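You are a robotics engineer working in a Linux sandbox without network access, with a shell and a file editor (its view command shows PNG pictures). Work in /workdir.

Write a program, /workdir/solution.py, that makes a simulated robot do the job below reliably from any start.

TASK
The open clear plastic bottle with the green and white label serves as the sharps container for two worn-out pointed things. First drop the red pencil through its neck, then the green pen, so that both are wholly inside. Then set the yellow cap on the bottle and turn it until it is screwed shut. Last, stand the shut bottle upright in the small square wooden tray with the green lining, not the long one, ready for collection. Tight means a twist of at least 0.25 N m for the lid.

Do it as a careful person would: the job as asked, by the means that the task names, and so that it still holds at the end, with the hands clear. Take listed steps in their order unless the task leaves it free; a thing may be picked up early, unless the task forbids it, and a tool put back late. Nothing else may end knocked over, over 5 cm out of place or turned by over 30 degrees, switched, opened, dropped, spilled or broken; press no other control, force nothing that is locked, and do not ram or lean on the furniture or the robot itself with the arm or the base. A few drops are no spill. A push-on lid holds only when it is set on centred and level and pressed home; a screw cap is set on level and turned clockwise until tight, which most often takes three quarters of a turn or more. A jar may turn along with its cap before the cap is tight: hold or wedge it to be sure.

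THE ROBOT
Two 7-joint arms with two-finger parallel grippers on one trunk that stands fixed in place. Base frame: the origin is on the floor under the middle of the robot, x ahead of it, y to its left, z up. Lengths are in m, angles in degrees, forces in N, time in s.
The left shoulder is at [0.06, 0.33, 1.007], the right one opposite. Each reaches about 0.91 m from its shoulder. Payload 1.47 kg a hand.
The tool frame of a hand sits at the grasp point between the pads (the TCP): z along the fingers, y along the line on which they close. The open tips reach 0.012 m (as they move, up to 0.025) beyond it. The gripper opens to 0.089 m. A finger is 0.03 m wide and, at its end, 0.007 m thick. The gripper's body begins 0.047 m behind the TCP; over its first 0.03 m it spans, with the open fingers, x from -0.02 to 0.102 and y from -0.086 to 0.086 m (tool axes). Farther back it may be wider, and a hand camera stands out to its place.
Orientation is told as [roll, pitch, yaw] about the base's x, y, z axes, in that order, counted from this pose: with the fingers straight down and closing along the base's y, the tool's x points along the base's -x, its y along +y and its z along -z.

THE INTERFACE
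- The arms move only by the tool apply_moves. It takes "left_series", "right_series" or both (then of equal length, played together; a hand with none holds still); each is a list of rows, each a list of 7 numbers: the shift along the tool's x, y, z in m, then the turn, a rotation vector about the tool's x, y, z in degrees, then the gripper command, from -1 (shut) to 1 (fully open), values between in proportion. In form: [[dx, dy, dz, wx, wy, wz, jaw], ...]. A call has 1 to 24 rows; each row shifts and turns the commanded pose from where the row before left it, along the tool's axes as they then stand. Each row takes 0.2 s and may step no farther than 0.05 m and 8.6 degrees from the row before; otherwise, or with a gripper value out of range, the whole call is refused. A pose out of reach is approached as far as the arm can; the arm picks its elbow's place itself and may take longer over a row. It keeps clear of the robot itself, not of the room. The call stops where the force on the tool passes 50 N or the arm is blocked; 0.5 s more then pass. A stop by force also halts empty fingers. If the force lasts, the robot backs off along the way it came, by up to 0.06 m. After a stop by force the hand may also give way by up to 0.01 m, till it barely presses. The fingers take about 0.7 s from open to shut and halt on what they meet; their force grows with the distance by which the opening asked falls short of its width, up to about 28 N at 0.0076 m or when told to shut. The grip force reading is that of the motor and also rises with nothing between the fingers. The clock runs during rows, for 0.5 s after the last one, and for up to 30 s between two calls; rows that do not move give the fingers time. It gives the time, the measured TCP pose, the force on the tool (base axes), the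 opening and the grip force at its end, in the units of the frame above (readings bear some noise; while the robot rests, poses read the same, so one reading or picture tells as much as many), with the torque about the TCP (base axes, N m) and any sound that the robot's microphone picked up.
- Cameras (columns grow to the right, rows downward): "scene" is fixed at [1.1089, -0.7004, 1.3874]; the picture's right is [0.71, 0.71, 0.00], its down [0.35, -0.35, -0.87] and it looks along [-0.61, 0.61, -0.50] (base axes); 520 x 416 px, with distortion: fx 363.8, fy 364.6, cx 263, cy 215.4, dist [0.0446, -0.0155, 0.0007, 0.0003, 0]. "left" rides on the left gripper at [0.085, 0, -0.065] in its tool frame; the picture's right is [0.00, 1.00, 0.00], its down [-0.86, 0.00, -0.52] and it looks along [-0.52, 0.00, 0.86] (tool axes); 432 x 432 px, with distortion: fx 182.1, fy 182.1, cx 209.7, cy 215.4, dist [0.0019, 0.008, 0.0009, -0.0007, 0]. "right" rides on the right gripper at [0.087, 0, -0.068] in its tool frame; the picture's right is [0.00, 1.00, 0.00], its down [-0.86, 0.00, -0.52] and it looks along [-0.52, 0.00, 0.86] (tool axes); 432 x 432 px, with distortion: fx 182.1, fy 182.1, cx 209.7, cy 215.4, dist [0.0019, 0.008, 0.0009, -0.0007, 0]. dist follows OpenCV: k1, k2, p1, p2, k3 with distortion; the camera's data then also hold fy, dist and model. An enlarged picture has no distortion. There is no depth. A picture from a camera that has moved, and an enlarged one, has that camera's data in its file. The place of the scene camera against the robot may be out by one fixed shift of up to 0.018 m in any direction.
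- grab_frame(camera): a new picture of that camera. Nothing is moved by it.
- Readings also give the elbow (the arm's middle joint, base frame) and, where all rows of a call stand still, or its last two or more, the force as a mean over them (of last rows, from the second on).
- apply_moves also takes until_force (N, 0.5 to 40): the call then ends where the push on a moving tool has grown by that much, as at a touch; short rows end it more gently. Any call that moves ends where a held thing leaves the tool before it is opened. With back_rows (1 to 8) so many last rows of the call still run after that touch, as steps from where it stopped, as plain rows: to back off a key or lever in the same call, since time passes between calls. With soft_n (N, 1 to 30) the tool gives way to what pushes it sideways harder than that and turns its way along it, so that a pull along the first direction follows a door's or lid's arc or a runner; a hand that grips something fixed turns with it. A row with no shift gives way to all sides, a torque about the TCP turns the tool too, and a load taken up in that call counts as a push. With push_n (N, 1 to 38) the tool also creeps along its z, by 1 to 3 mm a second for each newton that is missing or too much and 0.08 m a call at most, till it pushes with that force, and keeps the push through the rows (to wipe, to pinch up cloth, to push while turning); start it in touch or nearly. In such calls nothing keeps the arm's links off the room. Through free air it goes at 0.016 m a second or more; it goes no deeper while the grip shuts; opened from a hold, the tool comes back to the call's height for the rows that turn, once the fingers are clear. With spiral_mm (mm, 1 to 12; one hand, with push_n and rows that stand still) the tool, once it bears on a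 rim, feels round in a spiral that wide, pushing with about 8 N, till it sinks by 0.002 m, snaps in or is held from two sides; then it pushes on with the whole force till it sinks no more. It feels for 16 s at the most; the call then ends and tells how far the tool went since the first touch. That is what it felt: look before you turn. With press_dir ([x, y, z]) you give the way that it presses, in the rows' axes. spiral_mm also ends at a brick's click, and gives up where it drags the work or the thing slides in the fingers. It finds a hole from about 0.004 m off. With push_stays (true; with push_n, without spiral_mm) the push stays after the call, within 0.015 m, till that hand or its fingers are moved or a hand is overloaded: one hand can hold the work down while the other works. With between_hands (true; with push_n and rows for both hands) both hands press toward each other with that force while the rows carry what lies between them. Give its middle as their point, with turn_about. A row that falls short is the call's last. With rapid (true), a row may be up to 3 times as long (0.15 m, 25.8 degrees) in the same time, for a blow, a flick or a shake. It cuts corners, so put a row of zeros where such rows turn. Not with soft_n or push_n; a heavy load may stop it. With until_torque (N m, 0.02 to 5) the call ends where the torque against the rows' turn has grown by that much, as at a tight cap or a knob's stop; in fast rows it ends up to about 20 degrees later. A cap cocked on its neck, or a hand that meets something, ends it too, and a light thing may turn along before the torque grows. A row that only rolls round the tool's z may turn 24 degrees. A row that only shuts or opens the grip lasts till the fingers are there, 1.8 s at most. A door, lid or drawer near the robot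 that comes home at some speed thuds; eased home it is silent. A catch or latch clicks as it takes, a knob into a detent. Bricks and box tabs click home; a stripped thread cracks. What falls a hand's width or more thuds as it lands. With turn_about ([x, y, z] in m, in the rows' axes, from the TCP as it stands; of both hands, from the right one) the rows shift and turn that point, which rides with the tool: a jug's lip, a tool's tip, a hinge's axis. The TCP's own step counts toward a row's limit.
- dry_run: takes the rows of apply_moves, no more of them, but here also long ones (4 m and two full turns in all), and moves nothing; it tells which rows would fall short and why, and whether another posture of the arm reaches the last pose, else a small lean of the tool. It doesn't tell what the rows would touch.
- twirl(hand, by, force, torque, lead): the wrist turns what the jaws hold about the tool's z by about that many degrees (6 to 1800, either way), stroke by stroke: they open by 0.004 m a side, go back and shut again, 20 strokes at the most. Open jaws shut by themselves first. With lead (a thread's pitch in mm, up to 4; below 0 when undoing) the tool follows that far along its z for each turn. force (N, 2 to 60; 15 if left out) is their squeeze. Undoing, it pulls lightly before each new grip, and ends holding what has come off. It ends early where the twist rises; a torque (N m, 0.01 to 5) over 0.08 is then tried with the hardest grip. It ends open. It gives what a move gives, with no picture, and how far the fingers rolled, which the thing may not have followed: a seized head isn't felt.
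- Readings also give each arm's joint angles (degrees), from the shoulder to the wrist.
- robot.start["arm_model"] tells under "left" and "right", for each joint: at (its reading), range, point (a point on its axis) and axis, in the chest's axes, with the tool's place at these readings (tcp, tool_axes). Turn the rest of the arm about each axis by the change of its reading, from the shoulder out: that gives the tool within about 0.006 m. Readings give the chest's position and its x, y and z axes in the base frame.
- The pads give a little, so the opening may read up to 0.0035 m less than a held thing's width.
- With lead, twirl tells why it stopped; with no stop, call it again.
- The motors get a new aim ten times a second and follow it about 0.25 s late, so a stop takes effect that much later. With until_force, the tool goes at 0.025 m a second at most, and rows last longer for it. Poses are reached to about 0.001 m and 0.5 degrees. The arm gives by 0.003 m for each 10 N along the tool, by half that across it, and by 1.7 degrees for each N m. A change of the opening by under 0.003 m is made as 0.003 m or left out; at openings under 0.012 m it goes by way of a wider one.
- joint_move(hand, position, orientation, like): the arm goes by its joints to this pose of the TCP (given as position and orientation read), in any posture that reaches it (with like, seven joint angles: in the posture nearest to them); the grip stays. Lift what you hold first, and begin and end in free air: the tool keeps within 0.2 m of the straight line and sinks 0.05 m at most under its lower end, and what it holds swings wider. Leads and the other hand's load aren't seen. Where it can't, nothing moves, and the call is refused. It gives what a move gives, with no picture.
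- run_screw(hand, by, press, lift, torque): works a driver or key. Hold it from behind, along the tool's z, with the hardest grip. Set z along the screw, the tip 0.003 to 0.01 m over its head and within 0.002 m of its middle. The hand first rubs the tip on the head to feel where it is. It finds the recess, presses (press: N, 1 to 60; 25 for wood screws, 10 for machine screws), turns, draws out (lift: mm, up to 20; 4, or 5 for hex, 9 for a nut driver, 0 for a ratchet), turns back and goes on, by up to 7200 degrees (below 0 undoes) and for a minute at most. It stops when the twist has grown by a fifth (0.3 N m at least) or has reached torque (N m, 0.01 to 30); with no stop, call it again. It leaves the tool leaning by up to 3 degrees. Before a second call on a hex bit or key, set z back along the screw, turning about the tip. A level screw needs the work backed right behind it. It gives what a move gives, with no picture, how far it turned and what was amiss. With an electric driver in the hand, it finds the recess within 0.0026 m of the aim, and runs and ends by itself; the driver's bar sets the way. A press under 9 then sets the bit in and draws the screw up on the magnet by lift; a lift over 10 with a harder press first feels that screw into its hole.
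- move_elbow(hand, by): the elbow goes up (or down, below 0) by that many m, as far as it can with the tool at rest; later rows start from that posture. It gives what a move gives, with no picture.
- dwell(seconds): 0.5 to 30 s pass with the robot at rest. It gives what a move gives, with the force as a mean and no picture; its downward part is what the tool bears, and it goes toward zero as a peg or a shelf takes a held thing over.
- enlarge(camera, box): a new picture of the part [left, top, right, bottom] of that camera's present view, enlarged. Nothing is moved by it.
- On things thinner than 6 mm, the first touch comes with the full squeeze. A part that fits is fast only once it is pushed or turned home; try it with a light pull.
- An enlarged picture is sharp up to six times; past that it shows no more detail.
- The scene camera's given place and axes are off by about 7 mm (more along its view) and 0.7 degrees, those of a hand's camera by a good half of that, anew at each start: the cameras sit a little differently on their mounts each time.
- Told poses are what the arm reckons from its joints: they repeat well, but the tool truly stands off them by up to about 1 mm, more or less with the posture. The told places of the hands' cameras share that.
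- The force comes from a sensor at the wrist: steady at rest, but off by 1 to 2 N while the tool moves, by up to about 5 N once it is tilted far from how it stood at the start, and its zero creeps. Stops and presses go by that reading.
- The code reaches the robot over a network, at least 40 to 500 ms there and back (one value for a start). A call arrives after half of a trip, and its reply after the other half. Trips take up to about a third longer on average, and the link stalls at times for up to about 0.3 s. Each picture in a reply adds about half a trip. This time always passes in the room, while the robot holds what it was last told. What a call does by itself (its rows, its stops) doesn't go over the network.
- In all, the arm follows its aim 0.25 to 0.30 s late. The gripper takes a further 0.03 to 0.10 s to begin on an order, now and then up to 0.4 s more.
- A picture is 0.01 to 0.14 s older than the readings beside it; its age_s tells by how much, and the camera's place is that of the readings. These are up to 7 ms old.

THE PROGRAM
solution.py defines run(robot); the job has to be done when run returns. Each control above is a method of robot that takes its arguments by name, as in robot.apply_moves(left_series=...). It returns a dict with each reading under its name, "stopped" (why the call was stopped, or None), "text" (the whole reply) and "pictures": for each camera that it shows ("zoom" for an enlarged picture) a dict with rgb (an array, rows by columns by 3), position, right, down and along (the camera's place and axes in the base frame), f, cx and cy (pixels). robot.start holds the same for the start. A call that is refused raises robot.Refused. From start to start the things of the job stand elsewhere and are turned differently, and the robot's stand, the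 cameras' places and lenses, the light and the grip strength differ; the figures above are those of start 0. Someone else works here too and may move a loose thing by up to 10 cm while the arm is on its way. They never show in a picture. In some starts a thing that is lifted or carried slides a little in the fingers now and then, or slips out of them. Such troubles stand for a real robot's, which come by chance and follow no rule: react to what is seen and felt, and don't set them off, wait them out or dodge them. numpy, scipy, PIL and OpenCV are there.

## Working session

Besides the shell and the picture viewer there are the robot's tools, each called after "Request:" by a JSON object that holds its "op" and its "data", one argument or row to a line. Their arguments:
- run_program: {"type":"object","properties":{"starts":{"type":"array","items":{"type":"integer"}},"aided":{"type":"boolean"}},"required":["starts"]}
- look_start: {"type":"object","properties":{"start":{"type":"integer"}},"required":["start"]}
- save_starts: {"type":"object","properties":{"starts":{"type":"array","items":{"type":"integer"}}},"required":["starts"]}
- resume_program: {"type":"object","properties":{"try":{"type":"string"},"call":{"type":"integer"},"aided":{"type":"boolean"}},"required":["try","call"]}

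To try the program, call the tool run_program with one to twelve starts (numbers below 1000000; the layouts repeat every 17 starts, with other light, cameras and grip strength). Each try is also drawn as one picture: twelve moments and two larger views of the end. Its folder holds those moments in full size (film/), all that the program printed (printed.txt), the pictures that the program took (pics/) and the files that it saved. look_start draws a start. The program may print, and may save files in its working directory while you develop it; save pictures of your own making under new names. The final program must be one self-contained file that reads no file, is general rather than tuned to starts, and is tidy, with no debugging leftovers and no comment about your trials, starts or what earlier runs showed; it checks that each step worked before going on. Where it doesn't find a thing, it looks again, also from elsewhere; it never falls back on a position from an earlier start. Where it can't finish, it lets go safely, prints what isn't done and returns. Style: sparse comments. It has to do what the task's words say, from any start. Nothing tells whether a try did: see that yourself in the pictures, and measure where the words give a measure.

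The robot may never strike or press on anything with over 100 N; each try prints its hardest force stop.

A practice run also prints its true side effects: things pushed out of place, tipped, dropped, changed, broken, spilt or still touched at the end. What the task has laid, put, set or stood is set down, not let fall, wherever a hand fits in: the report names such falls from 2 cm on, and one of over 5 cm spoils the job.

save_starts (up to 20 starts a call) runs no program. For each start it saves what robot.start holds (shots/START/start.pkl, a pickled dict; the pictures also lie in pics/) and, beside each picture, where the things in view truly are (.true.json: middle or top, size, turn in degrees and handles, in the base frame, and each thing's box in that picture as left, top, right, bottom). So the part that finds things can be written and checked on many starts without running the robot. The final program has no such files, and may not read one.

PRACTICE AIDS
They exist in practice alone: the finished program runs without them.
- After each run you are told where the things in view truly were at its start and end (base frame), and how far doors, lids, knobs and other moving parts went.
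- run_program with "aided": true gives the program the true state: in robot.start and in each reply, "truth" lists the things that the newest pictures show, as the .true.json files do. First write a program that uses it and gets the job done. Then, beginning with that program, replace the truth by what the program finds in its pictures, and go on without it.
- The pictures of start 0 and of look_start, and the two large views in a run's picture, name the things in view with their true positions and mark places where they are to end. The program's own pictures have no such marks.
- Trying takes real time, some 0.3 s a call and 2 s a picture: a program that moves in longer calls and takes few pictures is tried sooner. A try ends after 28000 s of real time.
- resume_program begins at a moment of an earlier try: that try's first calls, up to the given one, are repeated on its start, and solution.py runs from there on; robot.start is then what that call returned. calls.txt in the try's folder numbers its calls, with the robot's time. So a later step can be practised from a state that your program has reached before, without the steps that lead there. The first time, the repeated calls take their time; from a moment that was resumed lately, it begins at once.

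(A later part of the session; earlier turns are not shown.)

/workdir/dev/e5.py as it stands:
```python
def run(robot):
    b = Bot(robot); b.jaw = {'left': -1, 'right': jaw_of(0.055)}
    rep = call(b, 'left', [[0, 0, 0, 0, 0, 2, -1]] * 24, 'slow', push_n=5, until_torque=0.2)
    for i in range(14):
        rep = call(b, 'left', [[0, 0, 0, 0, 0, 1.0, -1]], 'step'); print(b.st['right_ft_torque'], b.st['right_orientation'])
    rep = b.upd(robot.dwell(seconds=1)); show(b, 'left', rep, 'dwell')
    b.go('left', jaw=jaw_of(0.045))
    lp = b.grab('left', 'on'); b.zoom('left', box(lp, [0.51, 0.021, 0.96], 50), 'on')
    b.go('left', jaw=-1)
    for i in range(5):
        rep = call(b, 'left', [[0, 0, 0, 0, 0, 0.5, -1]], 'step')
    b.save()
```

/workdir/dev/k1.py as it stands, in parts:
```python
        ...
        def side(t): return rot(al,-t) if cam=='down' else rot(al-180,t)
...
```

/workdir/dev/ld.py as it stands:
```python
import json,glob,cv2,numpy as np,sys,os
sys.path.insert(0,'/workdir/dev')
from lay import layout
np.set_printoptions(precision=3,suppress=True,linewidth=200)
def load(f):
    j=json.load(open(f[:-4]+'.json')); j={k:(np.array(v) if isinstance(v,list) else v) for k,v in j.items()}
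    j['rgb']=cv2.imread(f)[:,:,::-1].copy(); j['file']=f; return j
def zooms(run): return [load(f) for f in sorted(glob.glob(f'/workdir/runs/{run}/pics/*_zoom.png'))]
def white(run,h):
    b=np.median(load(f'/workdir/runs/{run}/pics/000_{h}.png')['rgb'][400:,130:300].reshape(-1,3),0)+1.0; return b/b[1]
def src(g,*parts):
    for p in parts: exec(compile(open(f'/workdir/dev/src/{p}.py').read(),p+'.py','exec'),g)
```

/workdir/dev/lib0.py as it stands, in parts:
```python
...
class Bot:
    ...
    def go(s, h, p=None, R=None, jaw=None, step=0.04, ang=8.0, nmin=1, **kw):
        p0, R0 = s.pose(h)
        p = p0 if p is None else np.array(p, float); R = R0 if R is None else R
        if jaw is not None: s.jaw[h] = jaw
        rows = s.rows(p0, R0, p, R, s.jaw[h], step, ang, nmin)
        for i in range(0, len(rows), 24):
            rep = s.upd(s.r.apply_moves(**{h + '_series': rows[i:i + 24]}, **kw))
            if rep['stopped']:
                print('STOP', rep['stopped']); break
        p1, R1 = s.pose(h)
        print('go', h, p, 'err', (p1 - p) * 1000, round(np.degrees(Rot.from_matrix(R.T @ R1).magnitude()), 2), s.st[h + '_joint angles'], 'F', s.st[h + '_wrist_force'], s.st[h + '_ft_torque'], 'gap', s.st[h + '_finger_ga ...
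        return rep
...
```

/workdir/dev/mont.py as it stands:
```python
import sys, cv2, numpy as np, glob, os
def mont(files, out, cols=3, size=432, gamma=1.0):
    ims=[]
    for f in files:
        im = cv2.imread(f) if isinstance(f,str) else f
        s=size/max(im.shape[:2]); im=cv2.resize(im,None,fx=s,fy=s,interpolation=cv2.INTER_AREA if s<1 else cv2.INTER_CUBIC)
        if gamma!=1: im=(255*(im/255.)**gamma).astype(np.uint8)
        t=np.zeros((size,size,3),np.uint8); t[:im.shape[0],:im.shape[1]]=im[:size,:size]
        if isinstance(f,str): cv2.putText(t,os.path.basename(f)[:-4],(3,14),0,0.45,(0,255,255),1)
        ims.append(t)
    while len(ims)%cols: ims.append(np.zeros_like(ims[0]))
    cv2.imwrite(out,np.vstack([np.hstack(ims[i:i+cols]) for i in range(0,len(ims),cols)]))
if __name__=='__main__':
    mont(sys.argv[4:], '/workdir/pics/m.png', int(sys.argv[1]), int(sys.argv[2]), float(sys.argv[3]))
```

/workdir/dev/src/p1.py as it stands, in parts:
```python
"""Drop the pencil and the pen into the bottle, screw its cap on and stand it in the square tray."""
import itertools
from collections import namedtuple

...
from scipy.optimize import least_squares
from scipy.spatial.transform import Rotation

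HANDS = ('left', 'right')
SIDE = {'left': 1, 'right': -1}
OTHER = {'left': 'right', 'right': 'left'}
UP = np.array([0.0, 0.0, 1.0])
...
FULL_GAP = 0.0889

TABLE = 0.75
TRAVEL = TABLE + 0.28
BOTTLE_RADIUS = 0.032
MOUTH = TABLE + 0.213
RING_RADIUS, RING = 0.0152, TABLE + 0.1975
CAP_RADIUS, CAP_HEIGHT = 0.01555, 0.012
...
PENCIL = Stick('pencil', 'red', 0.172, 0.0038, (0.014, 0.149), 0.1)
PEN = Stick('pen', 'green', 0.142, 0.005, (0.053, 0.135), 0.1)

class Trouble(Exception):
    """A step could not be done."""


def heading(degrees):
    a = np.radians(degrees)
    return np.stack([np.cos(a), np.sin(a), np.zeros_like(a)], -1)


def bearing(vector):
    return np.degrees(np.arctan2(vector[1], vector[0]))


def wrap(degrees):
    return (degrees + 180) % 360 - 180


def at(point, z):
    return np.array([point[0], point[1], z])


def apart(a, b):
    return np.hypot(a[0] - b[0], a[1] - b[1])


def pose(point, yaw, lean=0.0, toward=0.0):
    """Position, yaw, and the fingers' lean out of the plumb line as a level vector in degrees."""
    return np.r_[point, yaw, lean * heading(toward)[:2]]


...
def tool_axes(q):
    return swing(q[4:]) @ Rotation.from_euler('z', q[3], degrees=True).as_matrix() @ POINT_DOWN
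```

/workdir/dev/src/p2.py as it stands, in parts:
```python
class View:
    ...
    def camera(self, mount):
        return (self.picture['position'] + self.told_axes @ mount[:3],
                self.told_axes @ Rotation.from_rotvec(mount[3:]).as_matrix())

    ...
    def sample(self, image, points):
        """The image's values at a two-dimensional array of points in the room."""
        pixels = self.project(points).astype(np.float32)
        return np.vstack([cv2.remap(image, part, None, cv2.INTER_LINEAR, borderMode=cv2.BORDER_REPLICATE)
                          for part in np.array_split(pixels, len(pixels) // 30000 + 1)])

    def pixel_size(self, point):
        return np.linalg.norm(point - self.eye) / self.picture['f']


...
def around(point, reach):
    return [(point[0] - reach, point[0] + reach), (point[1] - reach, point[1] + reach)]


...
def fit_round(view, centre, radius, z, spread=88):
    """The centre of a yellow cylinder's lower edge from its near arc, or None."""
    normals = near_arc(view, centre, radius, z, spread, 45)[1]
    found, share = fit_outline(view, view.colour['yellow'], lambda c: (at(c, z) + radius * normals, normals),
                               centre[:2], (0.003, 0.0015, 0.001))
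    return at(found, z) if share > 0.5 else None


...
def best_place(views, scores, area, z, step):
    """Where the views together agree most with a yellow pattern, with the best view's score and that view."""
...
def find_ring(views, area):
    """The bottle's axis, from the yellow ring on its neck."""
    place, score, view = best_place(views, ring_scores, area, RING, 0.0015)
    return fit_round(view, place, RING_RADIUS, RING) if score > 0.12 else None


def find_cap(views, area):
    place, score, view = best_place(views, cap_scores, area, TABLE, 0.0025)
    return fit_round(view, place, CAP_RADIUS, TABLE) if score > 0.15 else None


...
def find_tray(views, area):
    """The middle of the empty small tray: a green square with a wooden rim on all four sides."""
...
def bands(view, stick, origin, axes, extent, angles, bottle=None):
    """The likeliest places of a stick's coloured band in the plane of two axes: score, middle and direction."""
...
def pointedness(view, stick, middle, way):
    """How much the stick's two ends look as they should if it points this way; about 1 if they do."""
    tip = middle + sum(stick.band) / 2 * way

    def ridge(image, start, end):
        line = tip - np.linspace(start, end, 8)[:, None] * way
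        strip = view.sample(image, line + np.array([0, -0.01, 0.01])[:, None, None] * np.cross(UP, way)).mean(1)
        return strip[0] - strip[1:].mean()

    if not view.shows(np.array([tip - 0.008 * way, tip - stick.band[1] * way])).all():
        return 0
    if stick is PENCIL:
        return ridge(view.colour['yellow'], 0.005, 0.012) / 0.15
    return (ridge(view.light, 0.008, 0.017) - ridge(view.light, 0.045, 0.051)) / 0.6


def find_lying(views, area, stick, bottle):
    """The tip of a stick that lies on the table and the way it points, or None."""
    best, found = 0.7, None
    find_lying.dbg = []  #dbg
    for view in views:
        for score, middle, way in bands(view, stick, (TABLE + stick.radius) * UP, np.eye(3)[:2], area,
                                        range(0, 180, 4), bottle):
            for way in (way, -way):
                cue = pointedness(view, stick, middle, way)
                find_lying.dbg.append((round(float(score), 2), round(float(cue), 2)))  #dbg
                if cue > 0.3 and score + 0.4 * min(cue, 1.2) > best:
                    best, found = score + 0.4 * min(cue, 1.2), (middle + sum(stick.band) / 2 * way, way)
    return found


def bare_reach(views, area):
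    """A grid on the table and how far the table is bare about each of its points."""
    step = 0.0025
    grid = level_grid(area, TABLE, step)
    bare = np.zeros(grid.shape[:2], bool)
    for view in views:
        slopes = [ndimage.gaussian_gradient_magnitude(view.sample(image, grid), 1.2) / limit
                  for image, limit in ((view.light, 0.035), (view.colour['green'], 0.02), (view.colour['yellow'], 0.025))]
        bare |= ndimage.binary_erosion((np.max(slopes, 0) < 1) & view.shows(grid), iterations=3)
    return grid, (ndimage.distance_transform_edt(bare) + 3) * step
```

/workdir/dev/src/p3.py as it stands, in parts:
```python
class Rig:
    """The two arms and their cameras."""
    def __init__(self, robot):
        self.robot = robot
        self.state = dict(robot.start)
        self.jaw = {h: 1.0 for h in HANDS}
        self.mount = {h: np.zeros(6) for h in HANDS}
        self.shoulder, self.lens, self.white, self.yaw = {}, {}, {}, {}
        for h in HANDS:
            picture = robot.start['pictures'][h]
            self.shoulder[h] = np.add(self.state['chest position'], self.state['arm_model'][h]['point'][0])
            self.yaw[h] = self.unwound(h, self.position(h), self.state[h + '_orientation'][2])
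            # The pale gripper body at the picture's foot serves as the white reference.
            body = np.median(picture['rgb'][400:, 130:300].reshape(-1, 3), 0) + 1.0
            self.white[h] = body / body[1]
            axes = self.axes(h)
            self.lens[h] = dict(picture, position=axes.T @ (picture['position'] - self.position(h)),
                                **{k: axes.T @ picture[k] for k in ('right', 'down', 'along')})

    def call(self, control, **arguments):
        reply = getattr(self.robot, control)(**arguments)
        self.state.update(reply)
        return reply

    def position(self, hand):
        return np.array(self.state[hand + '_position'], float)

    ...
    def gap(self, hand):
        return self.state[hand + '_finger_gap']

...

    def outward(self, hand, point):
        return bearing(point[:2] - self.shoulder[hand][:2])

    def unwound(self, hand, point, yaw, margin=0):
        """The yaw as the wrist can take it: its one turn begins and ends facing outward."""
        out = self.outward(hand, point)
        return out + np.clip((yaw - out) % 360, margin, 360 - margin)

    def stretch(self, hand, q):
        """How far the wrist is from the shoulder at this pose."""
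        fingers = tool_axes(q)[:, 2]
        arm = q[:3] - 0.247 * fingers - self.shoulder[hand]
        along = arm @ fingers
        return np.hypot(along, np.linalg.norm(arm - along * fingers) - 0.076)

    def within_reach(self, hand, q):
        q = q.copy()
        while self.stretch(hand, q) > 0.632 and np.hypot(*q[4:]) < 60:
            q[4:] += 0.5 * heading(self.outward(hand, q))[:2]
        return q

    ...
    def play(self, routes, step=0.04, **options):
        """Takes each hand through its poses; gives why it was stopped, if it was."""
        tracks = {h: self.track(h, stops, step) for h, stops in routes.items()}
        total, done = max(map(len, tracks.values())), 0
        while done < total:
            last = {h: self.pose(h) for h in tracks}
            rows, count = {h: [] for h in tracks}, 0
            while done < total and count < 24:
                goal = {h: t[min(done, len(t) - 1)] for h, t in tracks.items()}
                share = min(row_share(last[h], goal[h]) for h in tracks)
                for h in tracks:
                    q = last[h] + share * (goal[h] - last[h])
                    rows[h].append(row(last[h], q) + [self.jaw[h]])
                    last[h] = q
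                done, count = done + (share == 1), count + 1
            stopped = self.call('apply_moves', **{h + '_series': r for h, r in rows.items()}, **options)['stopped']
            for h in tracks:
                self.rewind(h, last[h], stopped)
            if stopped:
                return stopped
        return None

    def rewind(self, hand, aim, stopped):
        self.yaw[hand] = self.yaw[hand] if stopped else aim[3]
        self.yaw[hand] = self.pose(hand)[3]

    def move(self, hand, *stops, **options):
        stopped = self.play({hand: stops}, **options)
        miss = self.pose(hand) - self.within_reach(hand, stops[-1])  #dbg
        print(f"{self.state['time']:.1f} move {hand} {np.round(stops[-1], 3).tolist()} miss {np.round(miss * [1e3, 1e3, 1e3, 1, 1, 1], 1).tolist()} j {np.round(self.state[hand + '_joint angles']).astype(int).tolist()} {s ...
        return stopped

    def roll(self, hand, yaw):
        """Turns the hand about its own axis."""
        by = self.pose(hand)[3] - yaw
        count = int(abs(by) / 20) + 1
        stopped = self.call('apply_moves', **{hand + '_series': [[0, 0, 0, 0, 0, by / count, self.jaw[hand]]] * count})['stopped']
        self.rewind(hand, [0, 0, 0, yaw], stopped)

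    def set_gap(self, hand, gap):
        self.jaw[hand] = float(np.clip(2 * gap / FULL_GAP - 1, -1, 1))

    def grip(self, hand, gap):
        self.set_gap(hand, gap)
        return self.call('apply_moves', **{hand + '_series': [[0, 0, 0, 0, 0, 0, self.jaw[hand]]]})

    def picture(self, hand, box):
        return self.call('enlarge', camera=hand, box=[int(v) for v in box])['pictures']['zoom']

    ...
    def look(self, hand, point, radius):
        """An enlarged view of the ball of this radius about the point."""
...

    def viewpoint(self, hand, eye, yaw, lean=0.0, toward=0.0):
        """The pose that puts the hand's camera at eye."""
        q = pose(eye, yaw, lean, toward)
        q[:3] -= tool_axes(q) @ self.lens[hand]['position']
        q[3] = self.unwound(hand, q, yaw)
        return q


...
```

View /workdir/pics/m.png

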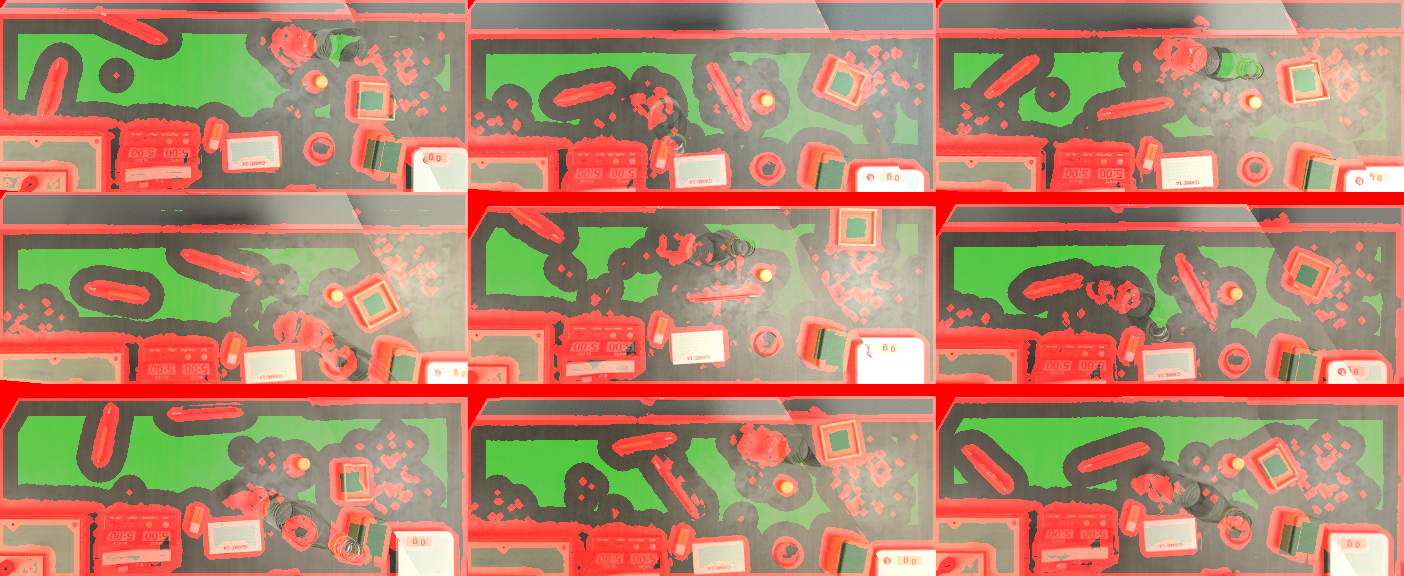

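```bash
cd /workdir/dev/src && python3 - <<'E'
s=open('p2.py').read()
s=s.replace("((view.light, 0.035), (view.colour['green'], 0.02), (view.colour['yellow'], 0.025))","((view.light, 0.06), (view.colour['green'], 0.025), (view.colour['yellow'], 0.03))")
s=s.replace("        return ridge(view.colour['yellow'], 0.005, 0.012) / 0.15\n","        return ridge(view.colour['yellow'], 0.005, 0.012) / 0.3 + ridge(view.colour['red'], 0.164, 0.17) / 0.3\n")
open('p2.py','w').write(s)

s=open('p3.py').read()
s=s.replace("""        self.shoulder, self.lens""","""        self.sightings = {h: [] for h in HANDS}
        self.shoulder, self.lens""")
s=s.replace("""        print(f"{self.state['time']:.1f} move {hand}""","""        note(f"move {hand}""")
s=s.replace("""    def viewpoint(""","""    def panorama(self, hand):
        \"\"\"Two enlarged pictures side by side, of all that the camera sees past the fingers.\"\"\"
        size = len(self.lens[hand]['rgb']) // 2
        halves = [self.picture(hand, [u, 30, u + size, 30 + size]) for u in (0, size)]
        return self.view(hand, dict(halves[0], rgb=np.hstack([half['rgb'] for half in halves])))

    def calibrate(self, hand, sights):
        \"\"\"Corrects the camera's mount from several sights (view, point) of one thing at a known height.

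        Gives the thing's place, or None if the sights disagree.
        \"\"\"
        groups = self.sightings[hand] + [sights]

        def hits(mount, group):
            for view, point in group:
                eye, axes = view.camera(mount)
                ray = axes @ view.axes.T @ (point - view.eye)
                yield eye + ray * (point[2] - eye[2]) / ray[2], ray / np.linalg.norm(ray)

        def scatter(mount, group):
            points, rays = map(np.array, zip(*hits(mount, group)))
            centre = np.average(points, 0, rays[:, 2] ** 2)
            return centre, np.cross(points - centre, rays).ravel()

        spread = np.array([0.002, 0.002, 0.005, 0.004, 0.004, 0.004])
        fit = least_squares(lambda m: np.concatenate([m / spread] + [scatter(m, g)[1] / 0.0004 for g in groups]),
                            self.mount[hand], x_scale=spread)
        note('calib', hand, np.round(fit.x[:3] * 1e3, 1), np.round(np.degrees(fit.x[3:]), 2), 'cost', round(fit.cost, 1), scatter(fit.x, sights)[0], np.round(scatter(fit.x, sights)[1] * 1e3, 1))  #dbg
        if fit.cost > 12 + 3 * len(groups):
            return None
        self.sightings[hand], self.mount[hand] = groups, fit.x
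        return scatter(fit.x, sights)[0]

    def viewpoint(""")
s=s.replace("""    def outward(self, hand, point):
        return bearing(point[:2] - self.shoulder[hand][:2])
""","""    def outward(self, hand, point):
        return bearing((point[..., :2] - self.shoulder[hand][:2]).T)

    def nearer(self, point):
        return min(HANDS, key=lambda h: apart(point, self.shoulder[h]))

    def upright(self, hand, point, yaw):
        return pose(point, self.unwound(hand, point, yaw))
""")
s=s.replace("""        self.state.update(reply)
        return reply""","""        self.state.update(reply)
        note.time, note.calls = reply.get('time', note.time), note.calls + 1  #dbg
        if 'heard' in reply['text']: note([l for l in reply['text'].split('\\n') if 'heard' in l])  #dbg
        return reply""")
open('p3.py','w').write(s)

s=open('p1.py').read()
s=s.replace("from scipy.spatial.transform","from scipy.spatial.transform").replace("import itertools\n","")
s=s.replace("    return np.hypot(a[0] - b[0], a[1] - b[1])","    return np.linalg.norm(a[..., :2] - b[..., :2], axis=-1)")
s=s.replace("TABLE = 0.75\n","TABLE = 0.75\nWORK_AREA = [(0.34, 0.88), (-0.66, 0.6)]\n")
s=s.replace("class Trouble","""def note(*a):  #dbg
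    with open('log.txt', 'a') as f: print(f'{note.time:.1f}#{note.calls}', *a, file=f)  #dbg
note.time, note.calls = 0, 0  #dbg
np.set_printoptions(precision=4, suppress=True, linewidth=200)  #dbg
class Trouble""")
open('p1.py','w').write(s)
E
cat > p4.py <<'E'

def hand_outline(point, yaw, gap):
    """Circles (centre, radius) that cover a hand pointing down, as seen from above."""
    ahead, aside = heading(yaw), (gap / 2 + 0.022) * heading(yaw + 90)
    return [(point, 0.05), (point - 0.075 * ahead, 0.035), (point + 0.03 * ahead, 0.03),
            (point + aside, 0.025), (point - aside, 0.025)]


def holder_outline(bottle, approach):
    """The same for the bottle with a hand that holds it from the side."""
    return [(bottle - back * heading(approach), radius)
            for back, radius in ((0, 0.05), (0.04, 0.085), (0.12, 0.06), (0.2, 0.06), (0.28, 0.06))]


def room(these, those):
    return np.min([apart(a, b) - r - s for a, r in these for b, s in those], 0)


class Job:
    def __init__(self, robot):
        self.rig = Rig(robot)
        self.bottle = None
        self.views = []
        self.table_points = []
        self.taken_from = {}
        self.inside = []

    # Getting about

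    def parking(self, hand):
        point = np.array([0.42, 0.43 * SIDE[hand], TRAVEL + 0.1])
        turned = self.rig.pose(hand)[3] - self.rig.outward(hand, self.rig.position(hand))
        return pose(point, self.rig.outward(hand, point) + np.clip(turned, 30, 330))

    def way_out(self, hand):
        """Poses that take a hand clear of what it was working on."""
        q, stops = self.rig.pose(hand), []
        if np.hypot(*q[4:]) > 60 and self.bottle is not None and apart(q, self.bottle) < 0.11:
            q = np.r_[q[:3] - (0.12 - apart(q, self.bottle)) * heading(bearing(q[4:])), q[3:]]
            stops.append(q)
        clear = TRAVEL + 0.06 * (np.hypot(*q[4:]) > 60)
        if q[2] < clear - 0.005:
            stops.append(np.r_[q[:2], clear, q[3:]])
        return stops

    def park(self, *hands):
        self.rig.play({h: self.way_out(h) + [self.parking(h)] for h in hands})

    def travel(self, hand, *stops):
        if self.rig.move(hand, *stops):
            raise Trouble(f'the {hand} arm was blocked')
        miss = self.rig.pose(hand) - self.rig.within_reach(hand, stops[-1])
        if np.linalg.norm(miss[:3]) > 0.01 or np.linalg.norm(miss[3:]) > 10:
            raise Trouble(f'the {hand} arm could not reach its place')

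    def settle(self, hand, q):
        """Takes out what a move has left over."""
        self.rig.move(hand, q, q)

    def lower(self, hand, q, force):
        """Moves slowly to the pose or to the first touch; gives by how much it stopped short in height."""
        self.rig.move(hand, q, step=0.005, until_force=force)
        return self.rig.position(hand)[2] - q[2]

    def let_go(self):
        """Sets down what the hands hold where it was taken from, opens them and parks them."""
        rig = self.rig
        for hand, q in list(self.taken_from.items()):
            if rig.gap(hand) > 0.003:
                if apart(rig.position(hand), q) > 0.01:
                    above = np.r_[q[:2], max(TRAVEL, q[2] + 0.03), q[3:]]
                    rig.move(hand, *self.way_out(hand), above, np.r_[q[:2], q[2] + 0.03, q[3:]])
                self.lower(hand, q, 3)
            rig.grip(hand, rig.gap(hand) + 0.025)
            del self.taken_from[hand]
        for hand in sorted(HANDS, key=lambda h: -rig.position(h)[2]):
            if rig.gap(hand) > 0.05:
                rig.grip(hand, FULL_GAP)
            self.park(hand)

    # Finding things

    def survey(self, finder):
        """Looks the table over with both hands, from other places too, until finder(views) finds its thing."""
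        rig, views = self.rig, []
        for x, y, z, yaw in ((0.6, 0.19, 1.18, 5), (0.52, 0.3, 1.2, 0), (0.62, 0.16, 1.12, 80), (0.5, 0.18, 1.15, 180)):
            rig.play({h: self.way_out(h) + 2 * [rig.upright(h, np.array([x, y * SIDE[h], z]), yaw * SIDE[h])] for h in HANDS})
            views = self.views = [rig.panorama(h) for h in HANDS] + views
            self.bottle = find_ring(views, WORK_AREA)
            note('survey', self.bottle, best_place.score)  #dbg
            if self.bottle is not None and finder(views) is not None:
                return
        raise Trouble('the bottle was not found' if self.bottle is None else 'a thing was not found')

    def find(self, finder):
        """Where the last survey shows a thing; if it does not, a new one is made."""
        found = finder(self.views) if self.views else None
        if found is None:
            self.survey(finder)
            found = finder(self.views)
        return found

    def find_near(self, hand, finder, guess, size):
        """A close look for a thing, and a wider one if it has been moved; gives the view and what was found."""
        for reach in (0.01, 0.13):
            view = self.rig.look(hand, guess, size + reach)
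            found = finder([view], around(guess, 0.003 + reach))
            note('near', hand, finder.__name__, reach, found, getattr(best_place, 'score', 0), getattr(view, 'share', 0), getattr(view, 'swell', 0))  #dbg
            if found is not None:
                return view, found
        raise Trouble('a thing was no longer where it had been seen')

    def sight_ring(self, hand, viewpoint):
        """Looks at the neck from viewpoint(bottle), and follows the bottle if it has been moved."""
        for _ in range(4):
            q = viewpoint(self.bottle)
            self.travel(hand, q, q)
            view, found = self.find_near(hand, find_ring, self.bottle, RING_RADIUS + 0.005)
            moved, self.bottle = apart(found, self.bottle), found
            if moved < 0.012 and view.pixel_size(found) < 0.0004:
                return view, found
        raise Trouble('the bottle would not be found twice in one place')

    def over_neck(self, hand, turned):
        def viewpoint(bottle):
            q = self.rig.within_reach(hand, pose(at(bottle, TRAVEL), self.rig.outward(hand, bottle) + turned))
            return np.r_[bottle - (TRAVEL - RING) * tool_axes(q)[:, 2], q[3:]]
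        return viewpoint

    def approach(self, hand, bottle):
        """The heading along which this hand comes at the bottle from the side."""
        far = np.clip((apart(bottle, self.rig.shoulder[hand]) - 0.8) / 0.08, 0, 1)
        return self.rig.outward(hand, bottle) - SIDE[hand] * (45 - 25 * far)

    def beside_neck(self, hand):
        """The viewpoint from which this hand watches the other one work at the neck."""
        def viewpoint(bottle):
            way = self.approach(OTHER[hand], bottle) - 90 * SIDE[hand]
            out = self.rig.outward(hand, bottle - 0.12 * heading(way))
            way = out + SIDE[hand] * max(SIDE[hand] * wrap(way - out), 18)
            return self.rig.viewpoint(hand, bottle - 0.24 * heading(way) + 0.14 * UP, way, 46, way)
        return viewpoint

    def measure_neck(self, hand, turns, and_beside=False):
        """Finds the bottle's axis from two opposite looks, which also correct the hand's camera."""
        for _ in range(3):
            sights = [self.sight_ring(hand, self.over_neck(hand, turns[0]))]
            self.rig.roll(hand, self.rig.pose(hand)[3] + turns[1] - turns[0])
            sights.append(self.sight_ring(hand, self.over_neck(hand, turns[1])))
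            if and_beside:
                sights.append(self.sight_ring(hand, self.beside_neck(hand)))
            found = self.rig.calibrate(hand, sights)
            if found is not None:
                self.bottle = found
                return
        raise Trouble("the bottle's place could not be measured")

    # Carrying the bottle

    def take_bottle(self, hand, goal):
        """Grips the bottle by its neck, leaning outward far enough to reach the goal with it."""
        rig = self.rig
        rig.set_gap(hand, 0.06)
        if not rig.sightings[hand]:
            self.measure_neck(hand, (60, 240))
        for _ in range(4):
            toward = rig.outward(hand, max(goal, self.bottle, key=lambda p: apart(p, rig.shoulder[hand])))
            lean = 12
            while lean < 50 and max(rig.stretch(hand, pose(at(p, MOUTH + 0.035), 0, lean, toward))
                                    for p in (goal, self.bottle)) > 0.62:
                lean += 2
            tilt = pose(goal, toward + 180, lean, toward)[3:]
            fingers = tool_axes(np.r_[goal, tilt])[:, 2]
            self.sight_ring(hand, lambda bottle: np.r_[bottle - 0.075 * fingers, tilt])
            q = np.r_[self.bottle - 0.016 * fingers, tilt]
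            if rig.stretch(hand, q + [0, 0, 0.035, 0, 0, 0]) < 0.63:
                break
        self.travel(hand, q - np.r_[0.025 * fingers, 0, 0, 0])
        if self.lower(hand, q, 3) > 0.004:
            raise Trouble('the fingers met something on their way to the neck')
        self.settle(hand, q)
        rig.grip(hand, 0.0)
        self.taken_from[hand] = q
        note('neck gap', rig.gap(hand))  #dbg
        self.check_grip(hand, 0.026, 0.038, 'bottle')
        return q

    def check_grip(self, hand, least, most, name):
        if not least < self.rig.gap(hand) < most:
            raise Trouble(f'the {name} is not in the fingers')

    def carry_bottle(self, hand, held, goal):
        """Lifts the bottle gripped at the pose held a little and carries it over the goal."""
        q = held + np.r_[(goal - self.bottle)[:2], 0.032, 0, 0, 0]
        self.rig.move(hand, np.r_[self.rig.position(hand)[:2], q[2:]], q, q, step=0.02)
        self.check_grip(hand, 0.026, 0.038, 'bottle')
        return q

    def set_bottle_down(self, hand, held, goal):
        rig = self.rig
        q = held + np.r_[(goal - self.bottle)[:2], goal[2] - TABLE, 0, 0, 0]
        short = self.lower(hand, q - [0, 0, 0.004, 0, 0, 0], 1.5) - 0.004
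        note('set down', short, rig.gap(hand), rig.state[hand + '_wrist_force'])  #dbg
        self.check_grip(hand, 0.026, 0.038, 'bottle')
        if short > 0.007:
            raise Trouble('the bottle came down on something')
        rig.grip(hand, 0.06)
        del self.taken_from[hand]
        self.bottle = at(goal, RING)
        self.travel(hand, rig.pose(hand) - np.r_[0.07 * rig.axes(hand)[:, 2], 0, 0, 0])

    def suits_capping(self, places, cap):
        """Whether one hand could hold the bottle at these places while the other fetches the cap and turns it."""
        hand = self.rig.nearer(cap)
        held = holder_outline(places, self.approach(OTHER[hand], places))
        free = np.max([room(hand_outline(cap, yaw, 0.055), held) for yaw in range(0, 360, 30)], 0)
        return ((free > 0.005) & (np.abs(apart(places, self.rig.shoulder[hand]) - 0.5) < 0.135)
                & (apart(places, self.rig.shoulder[OTHER[hand]]) < 0.82))

    def make_room(self, suits):
        """Stands the bottle on a bare place that suits the next step, unless its own does."""
        if suits(self.bottle):
            return
        rig = self.rig
        self.survey(lambda views: views)
        grid, bare = bare_reach(self.views, WORK_AREA)
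        grid, bare = grid[::2, ::2].reshape(-1, 3), bare[::2, ::2].ravel()
        cap, tray = find_cap(self.views, WORK_AREA), find_tray(self.views, WORK_AREA)
        known = np.array([p[:2] for p in self.table_points + [self.bottle, cap, tray] if p is not None], np.float32)
        hull = cv2.convexHull(known)
        places = grid[bare > BOTTLE_RADIUS + 0.01]
        places = places[[cv2.pointPolygonTest(hull, p[:2].tolist(), True) > -0.03 for p in places]]
        margin = [0.012 * heading(a) for a in range(0, 360, 60)]
        places = places[np.all([suits(places + m) for m in margin], 0)]
        if not len(places):
            raise Trouble('there is no bare place for the bottle')
        cost = apart(places, self.bottle)
        if cap is not None:
            cost += 0.3 * ~np.all([self.suits_capping(places + m, cap) for m in margin], 0)
        goal = places[cost.argmin()]
        note('relocate', self.bottle, goal, len(places))  #dbg
        hand = min(HANDS, key=lambda h: max(apart(p, rig.shoulder[h]) for p in (goal, self.bottle)))
        self.park(OTHER[hand])
        held = self.take_bottle(hand, goal)
        self.carry_bottle(hand, held, goal)
        self.set_bottle_down(hand, held, goal)
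        self.park(hand)

    # The pencil and the pen

    def grasp_pose(self, hand, stick, tip, way):
        point = at(tip - stick.grip * way, TABLE + 0.0262)
        return pose(point, self.rig.unwound(hand, point, bearing(way) + 180, margin=6))

    def pick_stick(self, stick):
        """Takes the stick with its point toward the hand's camera; gives the hand."""
        rig = self.rig

        def finder(views, area=WORK_AREA):
            return find_lying(views, area, stick, self.bottle)

        def suits(bottle):
            return room(hand_outline(q[:3], q[3], 0.03), [(bottle, BOTTLE_RADIUS)]) > 0.01

        tip, way = self.find(finder)
        self.table_points += [tip, tip - stick.length * way]
        hand = 'left' if apart(tip - stick.grip * way, rig.shoulder['right']) > 0.71 and tip[1] > 0 else 'right'
        q = self.grasp_pose(hand, stick, tip, way)
        self.make_room(suits)
        if not any(len(group) > 2 for group in rig.sightings[OTHER[hand]]):
            self.park(hand)
            self.measure_neck(OTHER[hand], (240, 60)[::SIDE[OTHER[hand]]], and_beside=True)
        self.park(OTHER[hand])
        rig.set_gap(hand, 0.03)
        self.travel(hand, *self.way_out(hand), np.r_[q[:2], TRAVEL, q[3:]])
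        for heights in 3 * [(0.13, 0.045)]:
            for height in heights:
                if not suits(self.bottle):
                    raise Trouble(f'the {stick.name} lies too near the bottle')
                self.travel(hand, q + [0, 0, height, 0, 0, 0])
                middle = tip - stick.length / 2 * way
                view = rig.look(hand, middle, 0.2 if height > 0.1 else 0.11)
                found = finder([view], around(middle, 0.2))
                note('stick', stick.name, found, find_lying.dbg[:4])  #dbg
                if found is None:
                    raise Trouble(f'the {stick.name} was no longer where it had been seen')
                (tip, way), before = found, q
                q = self.grasp_pose(hand, stick, tip, way)
                if apart(q, before) > 0.02 or abs(q[3] - before[3]) > 15:
                    self.travel(hand, *self.way_out(hand), np.r_[q[:2], TRAVEL, q[3:]])
                    break
            else:
                break
        self.travel(hand, q + [0, 0, 0.018, 0, 0, 0])
        short = self.lower(hand, q, 4)
        if short > 0.003:
            raise Trouble(f'the fingers met something on their way to the {stick.name}')
        self.settle(hand, q)
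        rig.grip(hand, 0.0)
        self.taken_from[hand] = q
        note('picked', short, rig.gap(hand), rig.state[hand + '_wrist_force'])  #dbg
        self.check_grip(hand, 0.003, 0.016, stick.name)
        self.travel(hand, np.r_[q[:2], TRAVEL, q[3:]])
        self.check_grip(hand, 0.003, 0.016, stick.name)
        return hand

    def sight_stick(self, hand, stick, tip, way):
        """The other hand's sight of the neck and of the held stick: its tip and direction in the tool's frame."""
        rig = self.rig
        origin, axes = rig.position(hand), rig.axes(hand)
        view = rig.look(OTHER[hand], origin + axes @ (tip - 0.075 * way) - 0.015 * UP, 0.115)
        middle = origin + axes @ (tip - sum(stick.band) / 2 * way)
        plane = np.array([axes @ way, axes @ np.cross(way, [0, 1, 0])])
        for score, middle, along in bands(view, stick, middle, plane, [(-0.13, 0.13), (-0.06, 0.06)], range(-40, 41, 2)):
            note('held', round(float(score), 2), view.share, axes.T @ (middle + sum(stick.band) / 2 * along - origin), axes.T @ along)  #dbg
            return view, axes.T @ (middle + sum(stick.band) / 2 * along - origin), axes.T @ along
        raise Trouble(f'the {stick.name} was not seen in the fingers')

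    def drop_in(self, stick):
        rig = self.rig
        hand = self.pick_stick(stick)
        watcher = OTHER[hand]
        tip, way = np.array([stick.grip, 0, 0.0262 - stick.radius]), np.array([1.0, 0, 0])

        def over_mouth(height, back=0.0):
            toward = self.approach(hand, self.bottle)
            q = pose(self.bottle, 0, 90 - np.degrees(np.arctan2(way[2], way[0])), toward)
            q[3] = rig.unwound(hand, self.bottle, toward)
            q[:3] = at(self.bottle, MOUTH + height) - back * heading(toward) - tool_axes(q) @ tip
            return q

        ready = over_mouth(0.025, 0.1)
        self.travel(hand, np.r_[ready[:4], 0, 0], ready)
        self.check_grip(hand, 0.003, 0.016, stick.name)
        for _ in range(3):
            self.sight_ring(watcher, self.beside_neck(watcher))
            self.travel(hand, over_mouth(0.02))
            view, tip, way = self.sight_stick(hand, stick, tip, way)
            seen = find_ring([view], around(self.bottle, 0.01))
            note('ring', seen, self.bottle)  #dbg
            if seen is not None and apart(seen, self.bottle) < 0.004:
                break
            self.travel(hand, over_mouth(0.025, 0.1))
        else:
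            raise Trouble('the bottle would not stay in one place')
        self.settle(hand, over_mouth(0.008))
        depth = min(0.05, tip[0] - 0.04)
        short = self.lower(hand, over_mouth(-depth), 2.5)
        view, tip, way = self.sight_stick(hand, stick, tip, way)
        seen = find_ring([view], around(self.bottle, 0.01))
        point, along = rig.position(hand) + rig.axes(hand) @ tip, rig.axes(hand) @ way
        through = point + along * (MOUTH - point[2]) / along[2]
        note('inserted', short, seen, self.bottle, point, through)  #dbg
        if seen is None or point[2] > MOUTH - 0.015 or apart(through, seen) > 0.011:
            rig.move(hand, over_mouth(0.025), step=0.01)
            raise Trouble(f'the {stick.name} did not enter the neck')
        rig.grip(hand, 0.04)
        del self.taken_from[hand]
        self.travel(hand, *self.way_out(hand))
        view = rig.look(watcher, at(self.bottle, MOUTH), 0.1)
        across = heading(bearing(self.bottle - view.eye) + 90)
        above = at(self.bottle, MOUTH + 0.004) + np.linspace(0, 0.012, 6)[:, None, None] * UP
        shown = view.sample(view.colour[stick.colour], above + np.linspace(-0.012, 0.012, 25)[:, None] * across).mean(0)
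        note('after', shown.max(), np.median(shown))  #dbg
        if shown.max() - np.median(shown) > 0.2:
            raise Trouble(f'the {stick.name} sticks out of the neck')
        self.inside.append(stick)
        self.park(watcher)

    # The cap

    def hold_bottle(self, hand):
        """Grips the bottle's body from the side while the other hand watches it."""
        rig = self.rig

        def beside(back, z=TABLE + 0.115):
            toward = self.approach(hand, self.bottle)
            return pose(at(self.bottle - back * heading(toward), z), rig.unwound(hand, self.bottle, toward), 70, toward)

        rig.set_gap(hand, FULL_GAP)
        for _ in range(3):
            self.travel(hand, *self.way_out(hand), beside(0.13, TRAVEL + 0.04))
            before = self.bottle
            for back in (0.13, 0.07, None):
                self.sight_ring(OTHER[hand], self.beside_neck(OTHER[hand]))
                if apart(self.bottle, before) > 0.008 or back is None:
                    break
                self.travel(hand, beside(back))
            if apart(self.bottle, before) <= 0.008:
                break
        else:
            raise Trouble('the bottle would not stay in one place')
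        rig.move(hand, beside(0.008), step=0.015)
        self.settle(hand, beside(0.008))
        rig.grip(hand, 0.054)
        note('hold', rig.gap(hand), rig.state[hand + '_wrist_force'])  #dbg
        self.check_grip(hand, 0.058, 0.068, 'bottle')

    def pick_cap(self, hand, cap):
        rig = self.rig
        held = holder_outline(self.bottle, self.approach(OTHER[hand], self.bottle))
        rig.set_gap(hand, 0.052)
        for _ in range(3):
            out = rig.outward(hand, cap)
            yaw = max(out + np.arange(30, 331, 15), key=lambda y: min(room(hand_outline(cap, y, 0.052), held), 0.03)
                      - abs(y - out - 160) / 30000)
            if room(hand_outline(cap, yaw, 0.052), held) < 0:
                raise Trouble('the cap lies too near the bottle')
            self.travel(hand, *self.way_out(hand), pose(at(cap, TRAVEL), yaw))
            before = cap
            for height in (0.16, 0.07):
                q = pose(at(cap, TABLE + height), yaw)
                self.travel(hand, q, q)
                cap = self.find_near(hand, find_cap, cap, CAP_RADIUS + 0.008)[1]
                if apart(cap, before) > 0.02:
                    break
            else:
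                break
        q = pose(at(cap, TABLE + 0.0275), yaw)
        self.travel(hand, q + [0, 0, 0.018, 0, 0, 0])
        if self.lower(hand, q, 4) > 0.003:
            raise Trouble('the fingers met something on their way to the cap')
        self.settle(hand, q)
        rig.grip(hand, 0.0)
        self.taken_from[hand] = q
        note('cap picked', rig.gap(hand), rig.pose(hand) - q)  #dbg
        self.check_grip(hand, 0.027, 0.035, 'cap')
        self.travel(hand, np.r_[q[:2], TRAVEL, q[3:]])
        self.check_grip(hand, 0.027, 0.035, 'cap')

    def sight_cap(self, hand):
        """The middle of the held cap's lower edge, from the TCP."""
        rig = self.rig
        guess = rig.position(hand) - 0.0275 * UP
        view = rig.look(hand, guess + 0.006 * UP, 0.028)
        found = fit_round(view, guess, CAP_RADIUS, guess[2], spread=70)
        note('held cap', found is not None and rig.axes(hand).T @ (found - rig.position(hand)), view.share, view.swell)  #dbg
        if found is None:
            raise Trouble('the cap sits badly in the fingers')
        return found - rig.position(hand)

    def twist(self, hand):
        return self.rig.state[hand + '_ft_torque'][2]

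    def turn_cap(self, hand, degrees, rows, **options):
        reply = self.rig.call('apply_moves', **{hand + '_series': [[0, 0, 0, 0, 0, degrees, -1]] * rows}, **options)
        self.rig.rewind(hand, None, True)
        note('turn', np.round(self.rig.pose(hand), 4), self.rig.state[hand + '_wrist_force'], self.rig.state[hand + '_ft_torque'], self.rig.gap(hand), reply['stopped'])  #dbg
        return reply['stopped']

    def tighten(self, hand):
        """Turns the cap clockwise, taking it anew when the wrist runs out, until it is tight."""
        rig = self.rig
        out, idle, start = rig.outward(hand, self.bottle), self.twist(hand), rig.position(hand)[2]
        for _ in range(90):
            left, twist = rig.pose(hand)[3] - out - 15, self.twist(hand) - idle
            if twist > TIGHT:
                return start - rig.position(hand)[2]
            if left < 8:
                rig.grip(hand, 0.045)
                rig.roll(hand, out + 255)
                rig.grip(hand, 0.0)
                self.check_grip(hand, 0.027, 0.036, 'cap')
            elif twist > 0.08:
                self.turn_cap(hand, float(np.clip((TIGHT + 0.03 - twist) / 0.025, 1, 6)), 1)
            else:
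                self.turn_cap(hand, 5, int(min(left / 5, 24)), push_n=4, until_torque=0.1)
        raise Trouble('the cap would not get tight')

    def screw_cap_on(self):
        rig = self.rig
        cap = self.find(lambda views: find_cap(views, WORK_AREA))
        self.make_room(lambda places: self.suits_capping(places, cap))
        hand = rig.nearer(cap)
        self.park(hand)
        self.hold_bottle(OTHER[hand])
        self.pick_cap(hand, cap)
        self.measure_neck(hand, (160, 340))
        offset = self.sight_cap(hand)
        q = pose(at(self.bottle, MOUTH + 0.006) - offset, rig.pose(hand)[3])
        self.travel(hand, q)
        self.settle(hand, q)
        rig.look(hand, self.bottle, 0.035)  #dbg
        short = self.lower(hand, q - [0, 0, 0.018, 0, 0, 0], 3)
        note('seated', short, rig.position(hand), rig.state[hand + '_wrist_force'])  #dbg
        if short > 0.009:
            raise Trouble('the cap did not go over the neck')
        del self.taken_from[hand]
        sunk = self.tighten(hand)
        note('tight', sunk, rig.position(hand))  #dbg
        rig.grip(hand, 0.055)
        self.travel(hand, *self.way_out(hand))
        rig.grip(OTHER[hand], FULL_GAP)
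        self.park(OTHER[hand])

    # The tray

    def stand_in_tray(self):
        rig = self.rig
        tray = self.find(lambda views: find_tray(views, WORK_AREA))
        hand = min(HANDS, key=lambda h: max(apart(p, rig.shoulder[h]) for p in (tray, self.bottle)))
        held = self.take_bottle(hand, tray)
        for _ in range(3):
            aside = heading(bearing(self.bottle - tray))
            self.carry_bottle(hand, held, tray + 0.095 * aside)
            before, tray = tray, self.find_near(hand, find_tray, tray, 0.06)[1]
            if apart(tray, before) < 0.02:
                break
        self.settle(hand, self.carry_bottle(hand, held, tray))
        self.set_bottle_down(hand, held, tray)
        rig.look(hand, tray, 0.1)  #dbg
        self.park(hand)

    def run(self):
        steps = [('drop the pencil in', lambda: self.drop_in(PENCIL)), ('drop the pen in', lambda: self.drop_in(PEN)),
                 ('screw the cap on', self.screw_cap_on), ('stand the bottle in the tray', self.stand_in_tray)]
        for done, (name, step) in enumerate(steps):
            for _ in range(ATTEMPTS):
                try:
                    step()
                    note('DONE', name)  #dbg
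                    break
                except (Trouble, self.rig.robot.Refused) as trouble:
                    print(f'Could not {name}: {trouble}.')
                    note('TROUBLE', name, trouble)  #dbg
                    self.let_go()
                    self.views = []
            else:
                print('Not done:', ', '.join(name for name, _ in steps[done:]) + '.')
                return


def run(robot):
    Job(robot).run()
E
sed -i 's/^TRAY_HALF, TRAY_FLOOR.*/&\nTIGHT = 0.36\nATTEMPTS = 2/' p1.py
cat > ../build.sh <<'E'
#!/bin/bash
cd /workdir/dev/src
if [ "$1" = final ]; then cat p1.py p2.py p3.py p4.py | grep -v '#dbg$' > /workdir/solution.py; else cat p1.py p2.py p3.py p4.py "$@" > /workdir/solution.py; fi
cd /workdir && python3 -B -c "import solution" && wc -l solution.py
E
chmod +x ../build.sh; ../build.sh; rm -rf /workdir/__pycache__; cd ..; python3 t5.py | cut -c1-150
```

```text
1079 solution.py
 0 all| pencil vis 1 [(1.0, 1.46), (0.64, 1.51)] d [-2.  2.] a 0.2| pen vis 1 [(0.91, 1.75), (0.91, -0.76)] d [-3.  1.] a -1.3
 2 all| pencil vis 1 [(0.99, 1.3), (1.0, 1.1)] d [-3. -0.] a -0.2| pen vis 1 [(0.96, 0.9), (0.96, -0.61)] d [-3.  1.] a -0.7
 7 all| pencil vis 1 [(1.0, 1.24), (1.0, 0.93)] d [-1. -2.] a -0.3| pen vis 1 [(0.96, 1.55), (0.96, -0.68)] d [-0. -4.] a -0.8
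     2| pencil vis 0 [(0.54, 0.75), (0.58, 0.49)] d [ 205. -297.] a 171.2| pen vis 1 [(0.96, 1.55), (0.96, -0.68)] d [-0. -4.] a -0.8
    10| pencil vis 1 [(0.64, 1.52), (0.71, 0.76)] d [-1. 24.] a -0.2| pen vis 0 [] -
    11| pencil vis 0 [(0.81, 1.0), (0.45, 0.99)] d [ 195. -293.] a 171.8| pen vis 0 [(0.91, 0.0), (0.91, 0.0)] -
    14| pencil vis 0 [(0.63, 1.38), (0.93, 0.0)] d [  38. -203.] a 179.8| pen vis 0 [(0.8, 0.0), (0.8, 0.0)] -
    15| pencil vis 0 [(0.64, 1.43), (0.93, 0.0)] d [  37. -201.] a 179.5| pen vis 1 [(0.97, 1.54), (0.97, -0.9)] d [ 3. -4.] a -0.9
14 all| pencil vis 1 [(1.0, 1.23), (1.0, 1.18)] d [ 6. -5.] a 0.0| pen vis 1 [(0.98, 1.28), (0.98, -0.48)] d [ 7. -8.] a -0.4
18 all| pencil vis 1 [(1.0, 1.3), (1.0, 1.24)] d [ 5. -6.] a -0.6| pen vis 1 [(0.97, 1.31), (0.97, 0.0)] d [ 2. -8.] a -0.7
19 all| pencil vis 1 [(1.0, 1.35), (1.0, 1.23)] d [-2. -6.] a -0.7| pen vis 1 [(0.99, 1.05), (0.99, -0.77)] d [-1.  2.] a -0.9
20 all| pencil vis 1 [(0.99, 1.02), (0.65, 1.81)] d [-5.  4.] a 0.1| pen vis 1 [(0.98, 1.07), (0.98, -1.06)] d [-6. -0.] a -0.3
21 all| pencil vis 1 [(1.0, 1.29), (0.99, 1.1)] d [ 5. -3.] a -0.3| pen vis 0 [(0.94, 0.0), (0.94, 0.0)] -
22 all| pencil vis 1 [(1.0, 0.69), (1.0, 0.59)] d [ 0. -8.] a -0.3| pen vis 1 [(0.82, 0.86), (0.41, 0.12)] d [-5.  4.] a -0.9
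23 all| pencil vis 1 [(0.99, 1.31), (1.0, 1.16)] d [ 5. -2.] a 0.4| pen vis 1 [(0.95, 0.49), (0.97, 0.0)] d [  7. -10.] a -1.1
```

```bash
cd /workdir/dev/src && python3 - <<'E'
s=open('p2.py').read()
s=s.replace("""        return ridge(view.colour['yellow'], 0.005, 0.012) / 0.3 + ridge(view.colour['red'], 0.164, 0.17) / 0.3
""","""        red = view.colour['red']
        return (ridge(view.colour['yellow'], 0.005, 0.012) + ridge(red, 0.164, 0.17) - ridge(red, 0.153, 0.159)
                - max(ridge(red, -0.012, 0.004), 0)) / 0.3
""")
s=s.replace("""def find_lying(views""","""def lies_free(view, stick, middle, way):
    \"\"\"The share of the band that has the same plain ground on both sides.\"\"\"
    line = middle + np.linspace(-0.5, 0.5, 20)[:, None] * (stick.band[1] - stick.band[0]) * way
    flanks = line + np.array([-0.02, -0.012, 0.012, 0.02])[:, None, None] * np.cross(UP, way)
    plain = np.ptp(view.sample(view.light, flanks), axis=0) < 0.4
    return np.mean(plain & (view.sample(view.colour[stick.colour], flanks).max(0) < 0.17))


def find_lying(views""")
s=s.replace("""            for way in (way, -way):
                cue = pointedness(view, stick, middle, way)
                find_lying.dbg.append((round(float(score), 2), round(float(cue), 2)))  #dbg
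""","""            score -= max(0.8 - lies_free(view, stick, middle, way), 0)
            for way in (way, -way):
                cue = pointedness(view, stick, middle, way)
                find_lying.dbg.append((round(float(score), 2), round(float(cue), 2)))  #dbg
""")
s=s.replace("best, found = 0.7, None","best, found = 0.8, None")
open('p2.py','w').write(s)
E
cd ..; python3 t5.py | cut -c1-150; ./build.sh
```

```text
 0 all| pencil vis 1 [(0.95, 1.51), (0.95, -0.33)] d [-2.  2.] a 0.2| pen vis 1 [(0.26, 1.75), (0.26, -0.76)] -
 2 all| pencil vis 1 [(0.99, 1.53), (1.0, 1.3)] d [ 1. -3.] a -0.4| pen vis 1 [(0.96, 0.9), (0.96, -0.61)] d [-3.  1.] a -0.7
 7 all| pencil vis 1 [(1.0, 1.23), (1.0, 1.01)] d [-1. -2.] a -0.3| pen vis 1 [(0.96, 1.55), (0.96, -0.68)] d [-0. -4.] a -0.8
     2| pencil vis 0 [(0.67, 0.0), (0.67, 0.0)] -| pen vis 1 [(0.96, 1.55), (0.96, -0.68)] d [-0. -4.] a -0.8
    10| pencil vis 1 [(0.88, -0.24), (0.88, -0.45)] -| pen vis 0 [] -
    11| pencil vis 0 [(0.01, -0.06), (-0.05, 0.01)] -| pen vis 0 [(0.91, 0.0), (0.91, 0.0)] -
    14| pencil vis 0 [(0.93, 0.0), (0.93, 0.0)] -| pen vis 0 [(0.8, 0.0), (0.8, 0.0)] -
    15| pencil vis 0 [(0.93, 0.0), (0.93, 0.0)] -| pen vis 1 [(0.97, 1.54), (0.97, -0.9)] d [ 3. -4.] a -0.9
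14 all| pencil vis 1 [(1.0, 1.76), (1.0, 1.22)] d [ 4. -3.] a -0.2| pen vis 1 [(0.98, 1.28), (0.98, -0.48)] d [ 7. -8.] a -0.4
18 all| pencil vis 1 [(1.0, 1.75), (1.0, 1.29)] d [ 5. -6.] a -0.6| pen vis 1 [(0.87, 1.31), (0.87, 0.0)] d [ 2. -8.] a -0.7
19 all| pencil vis 1 [(1.0, 1.7), (1.0, 1.65)] d [-2. -6.] a -0.7| pen vis 1 [(0.99, 1.05), (0.99, -0.77)] d [-1.  2.] a -0.9
20 all| pencil vis 1 [(0.99, 1.18), (1.0, 0.62)] d [-5.  4.] a 0.1| pen vis 1 [(0.93, 1.07), (0.46, 0.14)] d [-6. -0.] a -0.3
21 all| pencil vis 1 [(1.0, 1.43), (0.99, 1.16)] d [ 5. -3.] a -0.3| pen vis 0 [(0.94, 0.0), (0.94, 0.0)] -
22 all| pencil vis 1 [(1.0, 0.79), (1.0, 0.68)] d [ 0. -8.] a -0.3| pen vis 1 [(0.02, 0.86), (0.0, -0.09)] -
23 all| pencil vis 1 [(0.99, 1.46), (1.0, 1.18)] d [ 5. -2.] a 0.4| pen vis 1 [(0.95, 0.49), (0.97, 0.0)] d [  7. -10.] a -1.1
1090 solution.py
```

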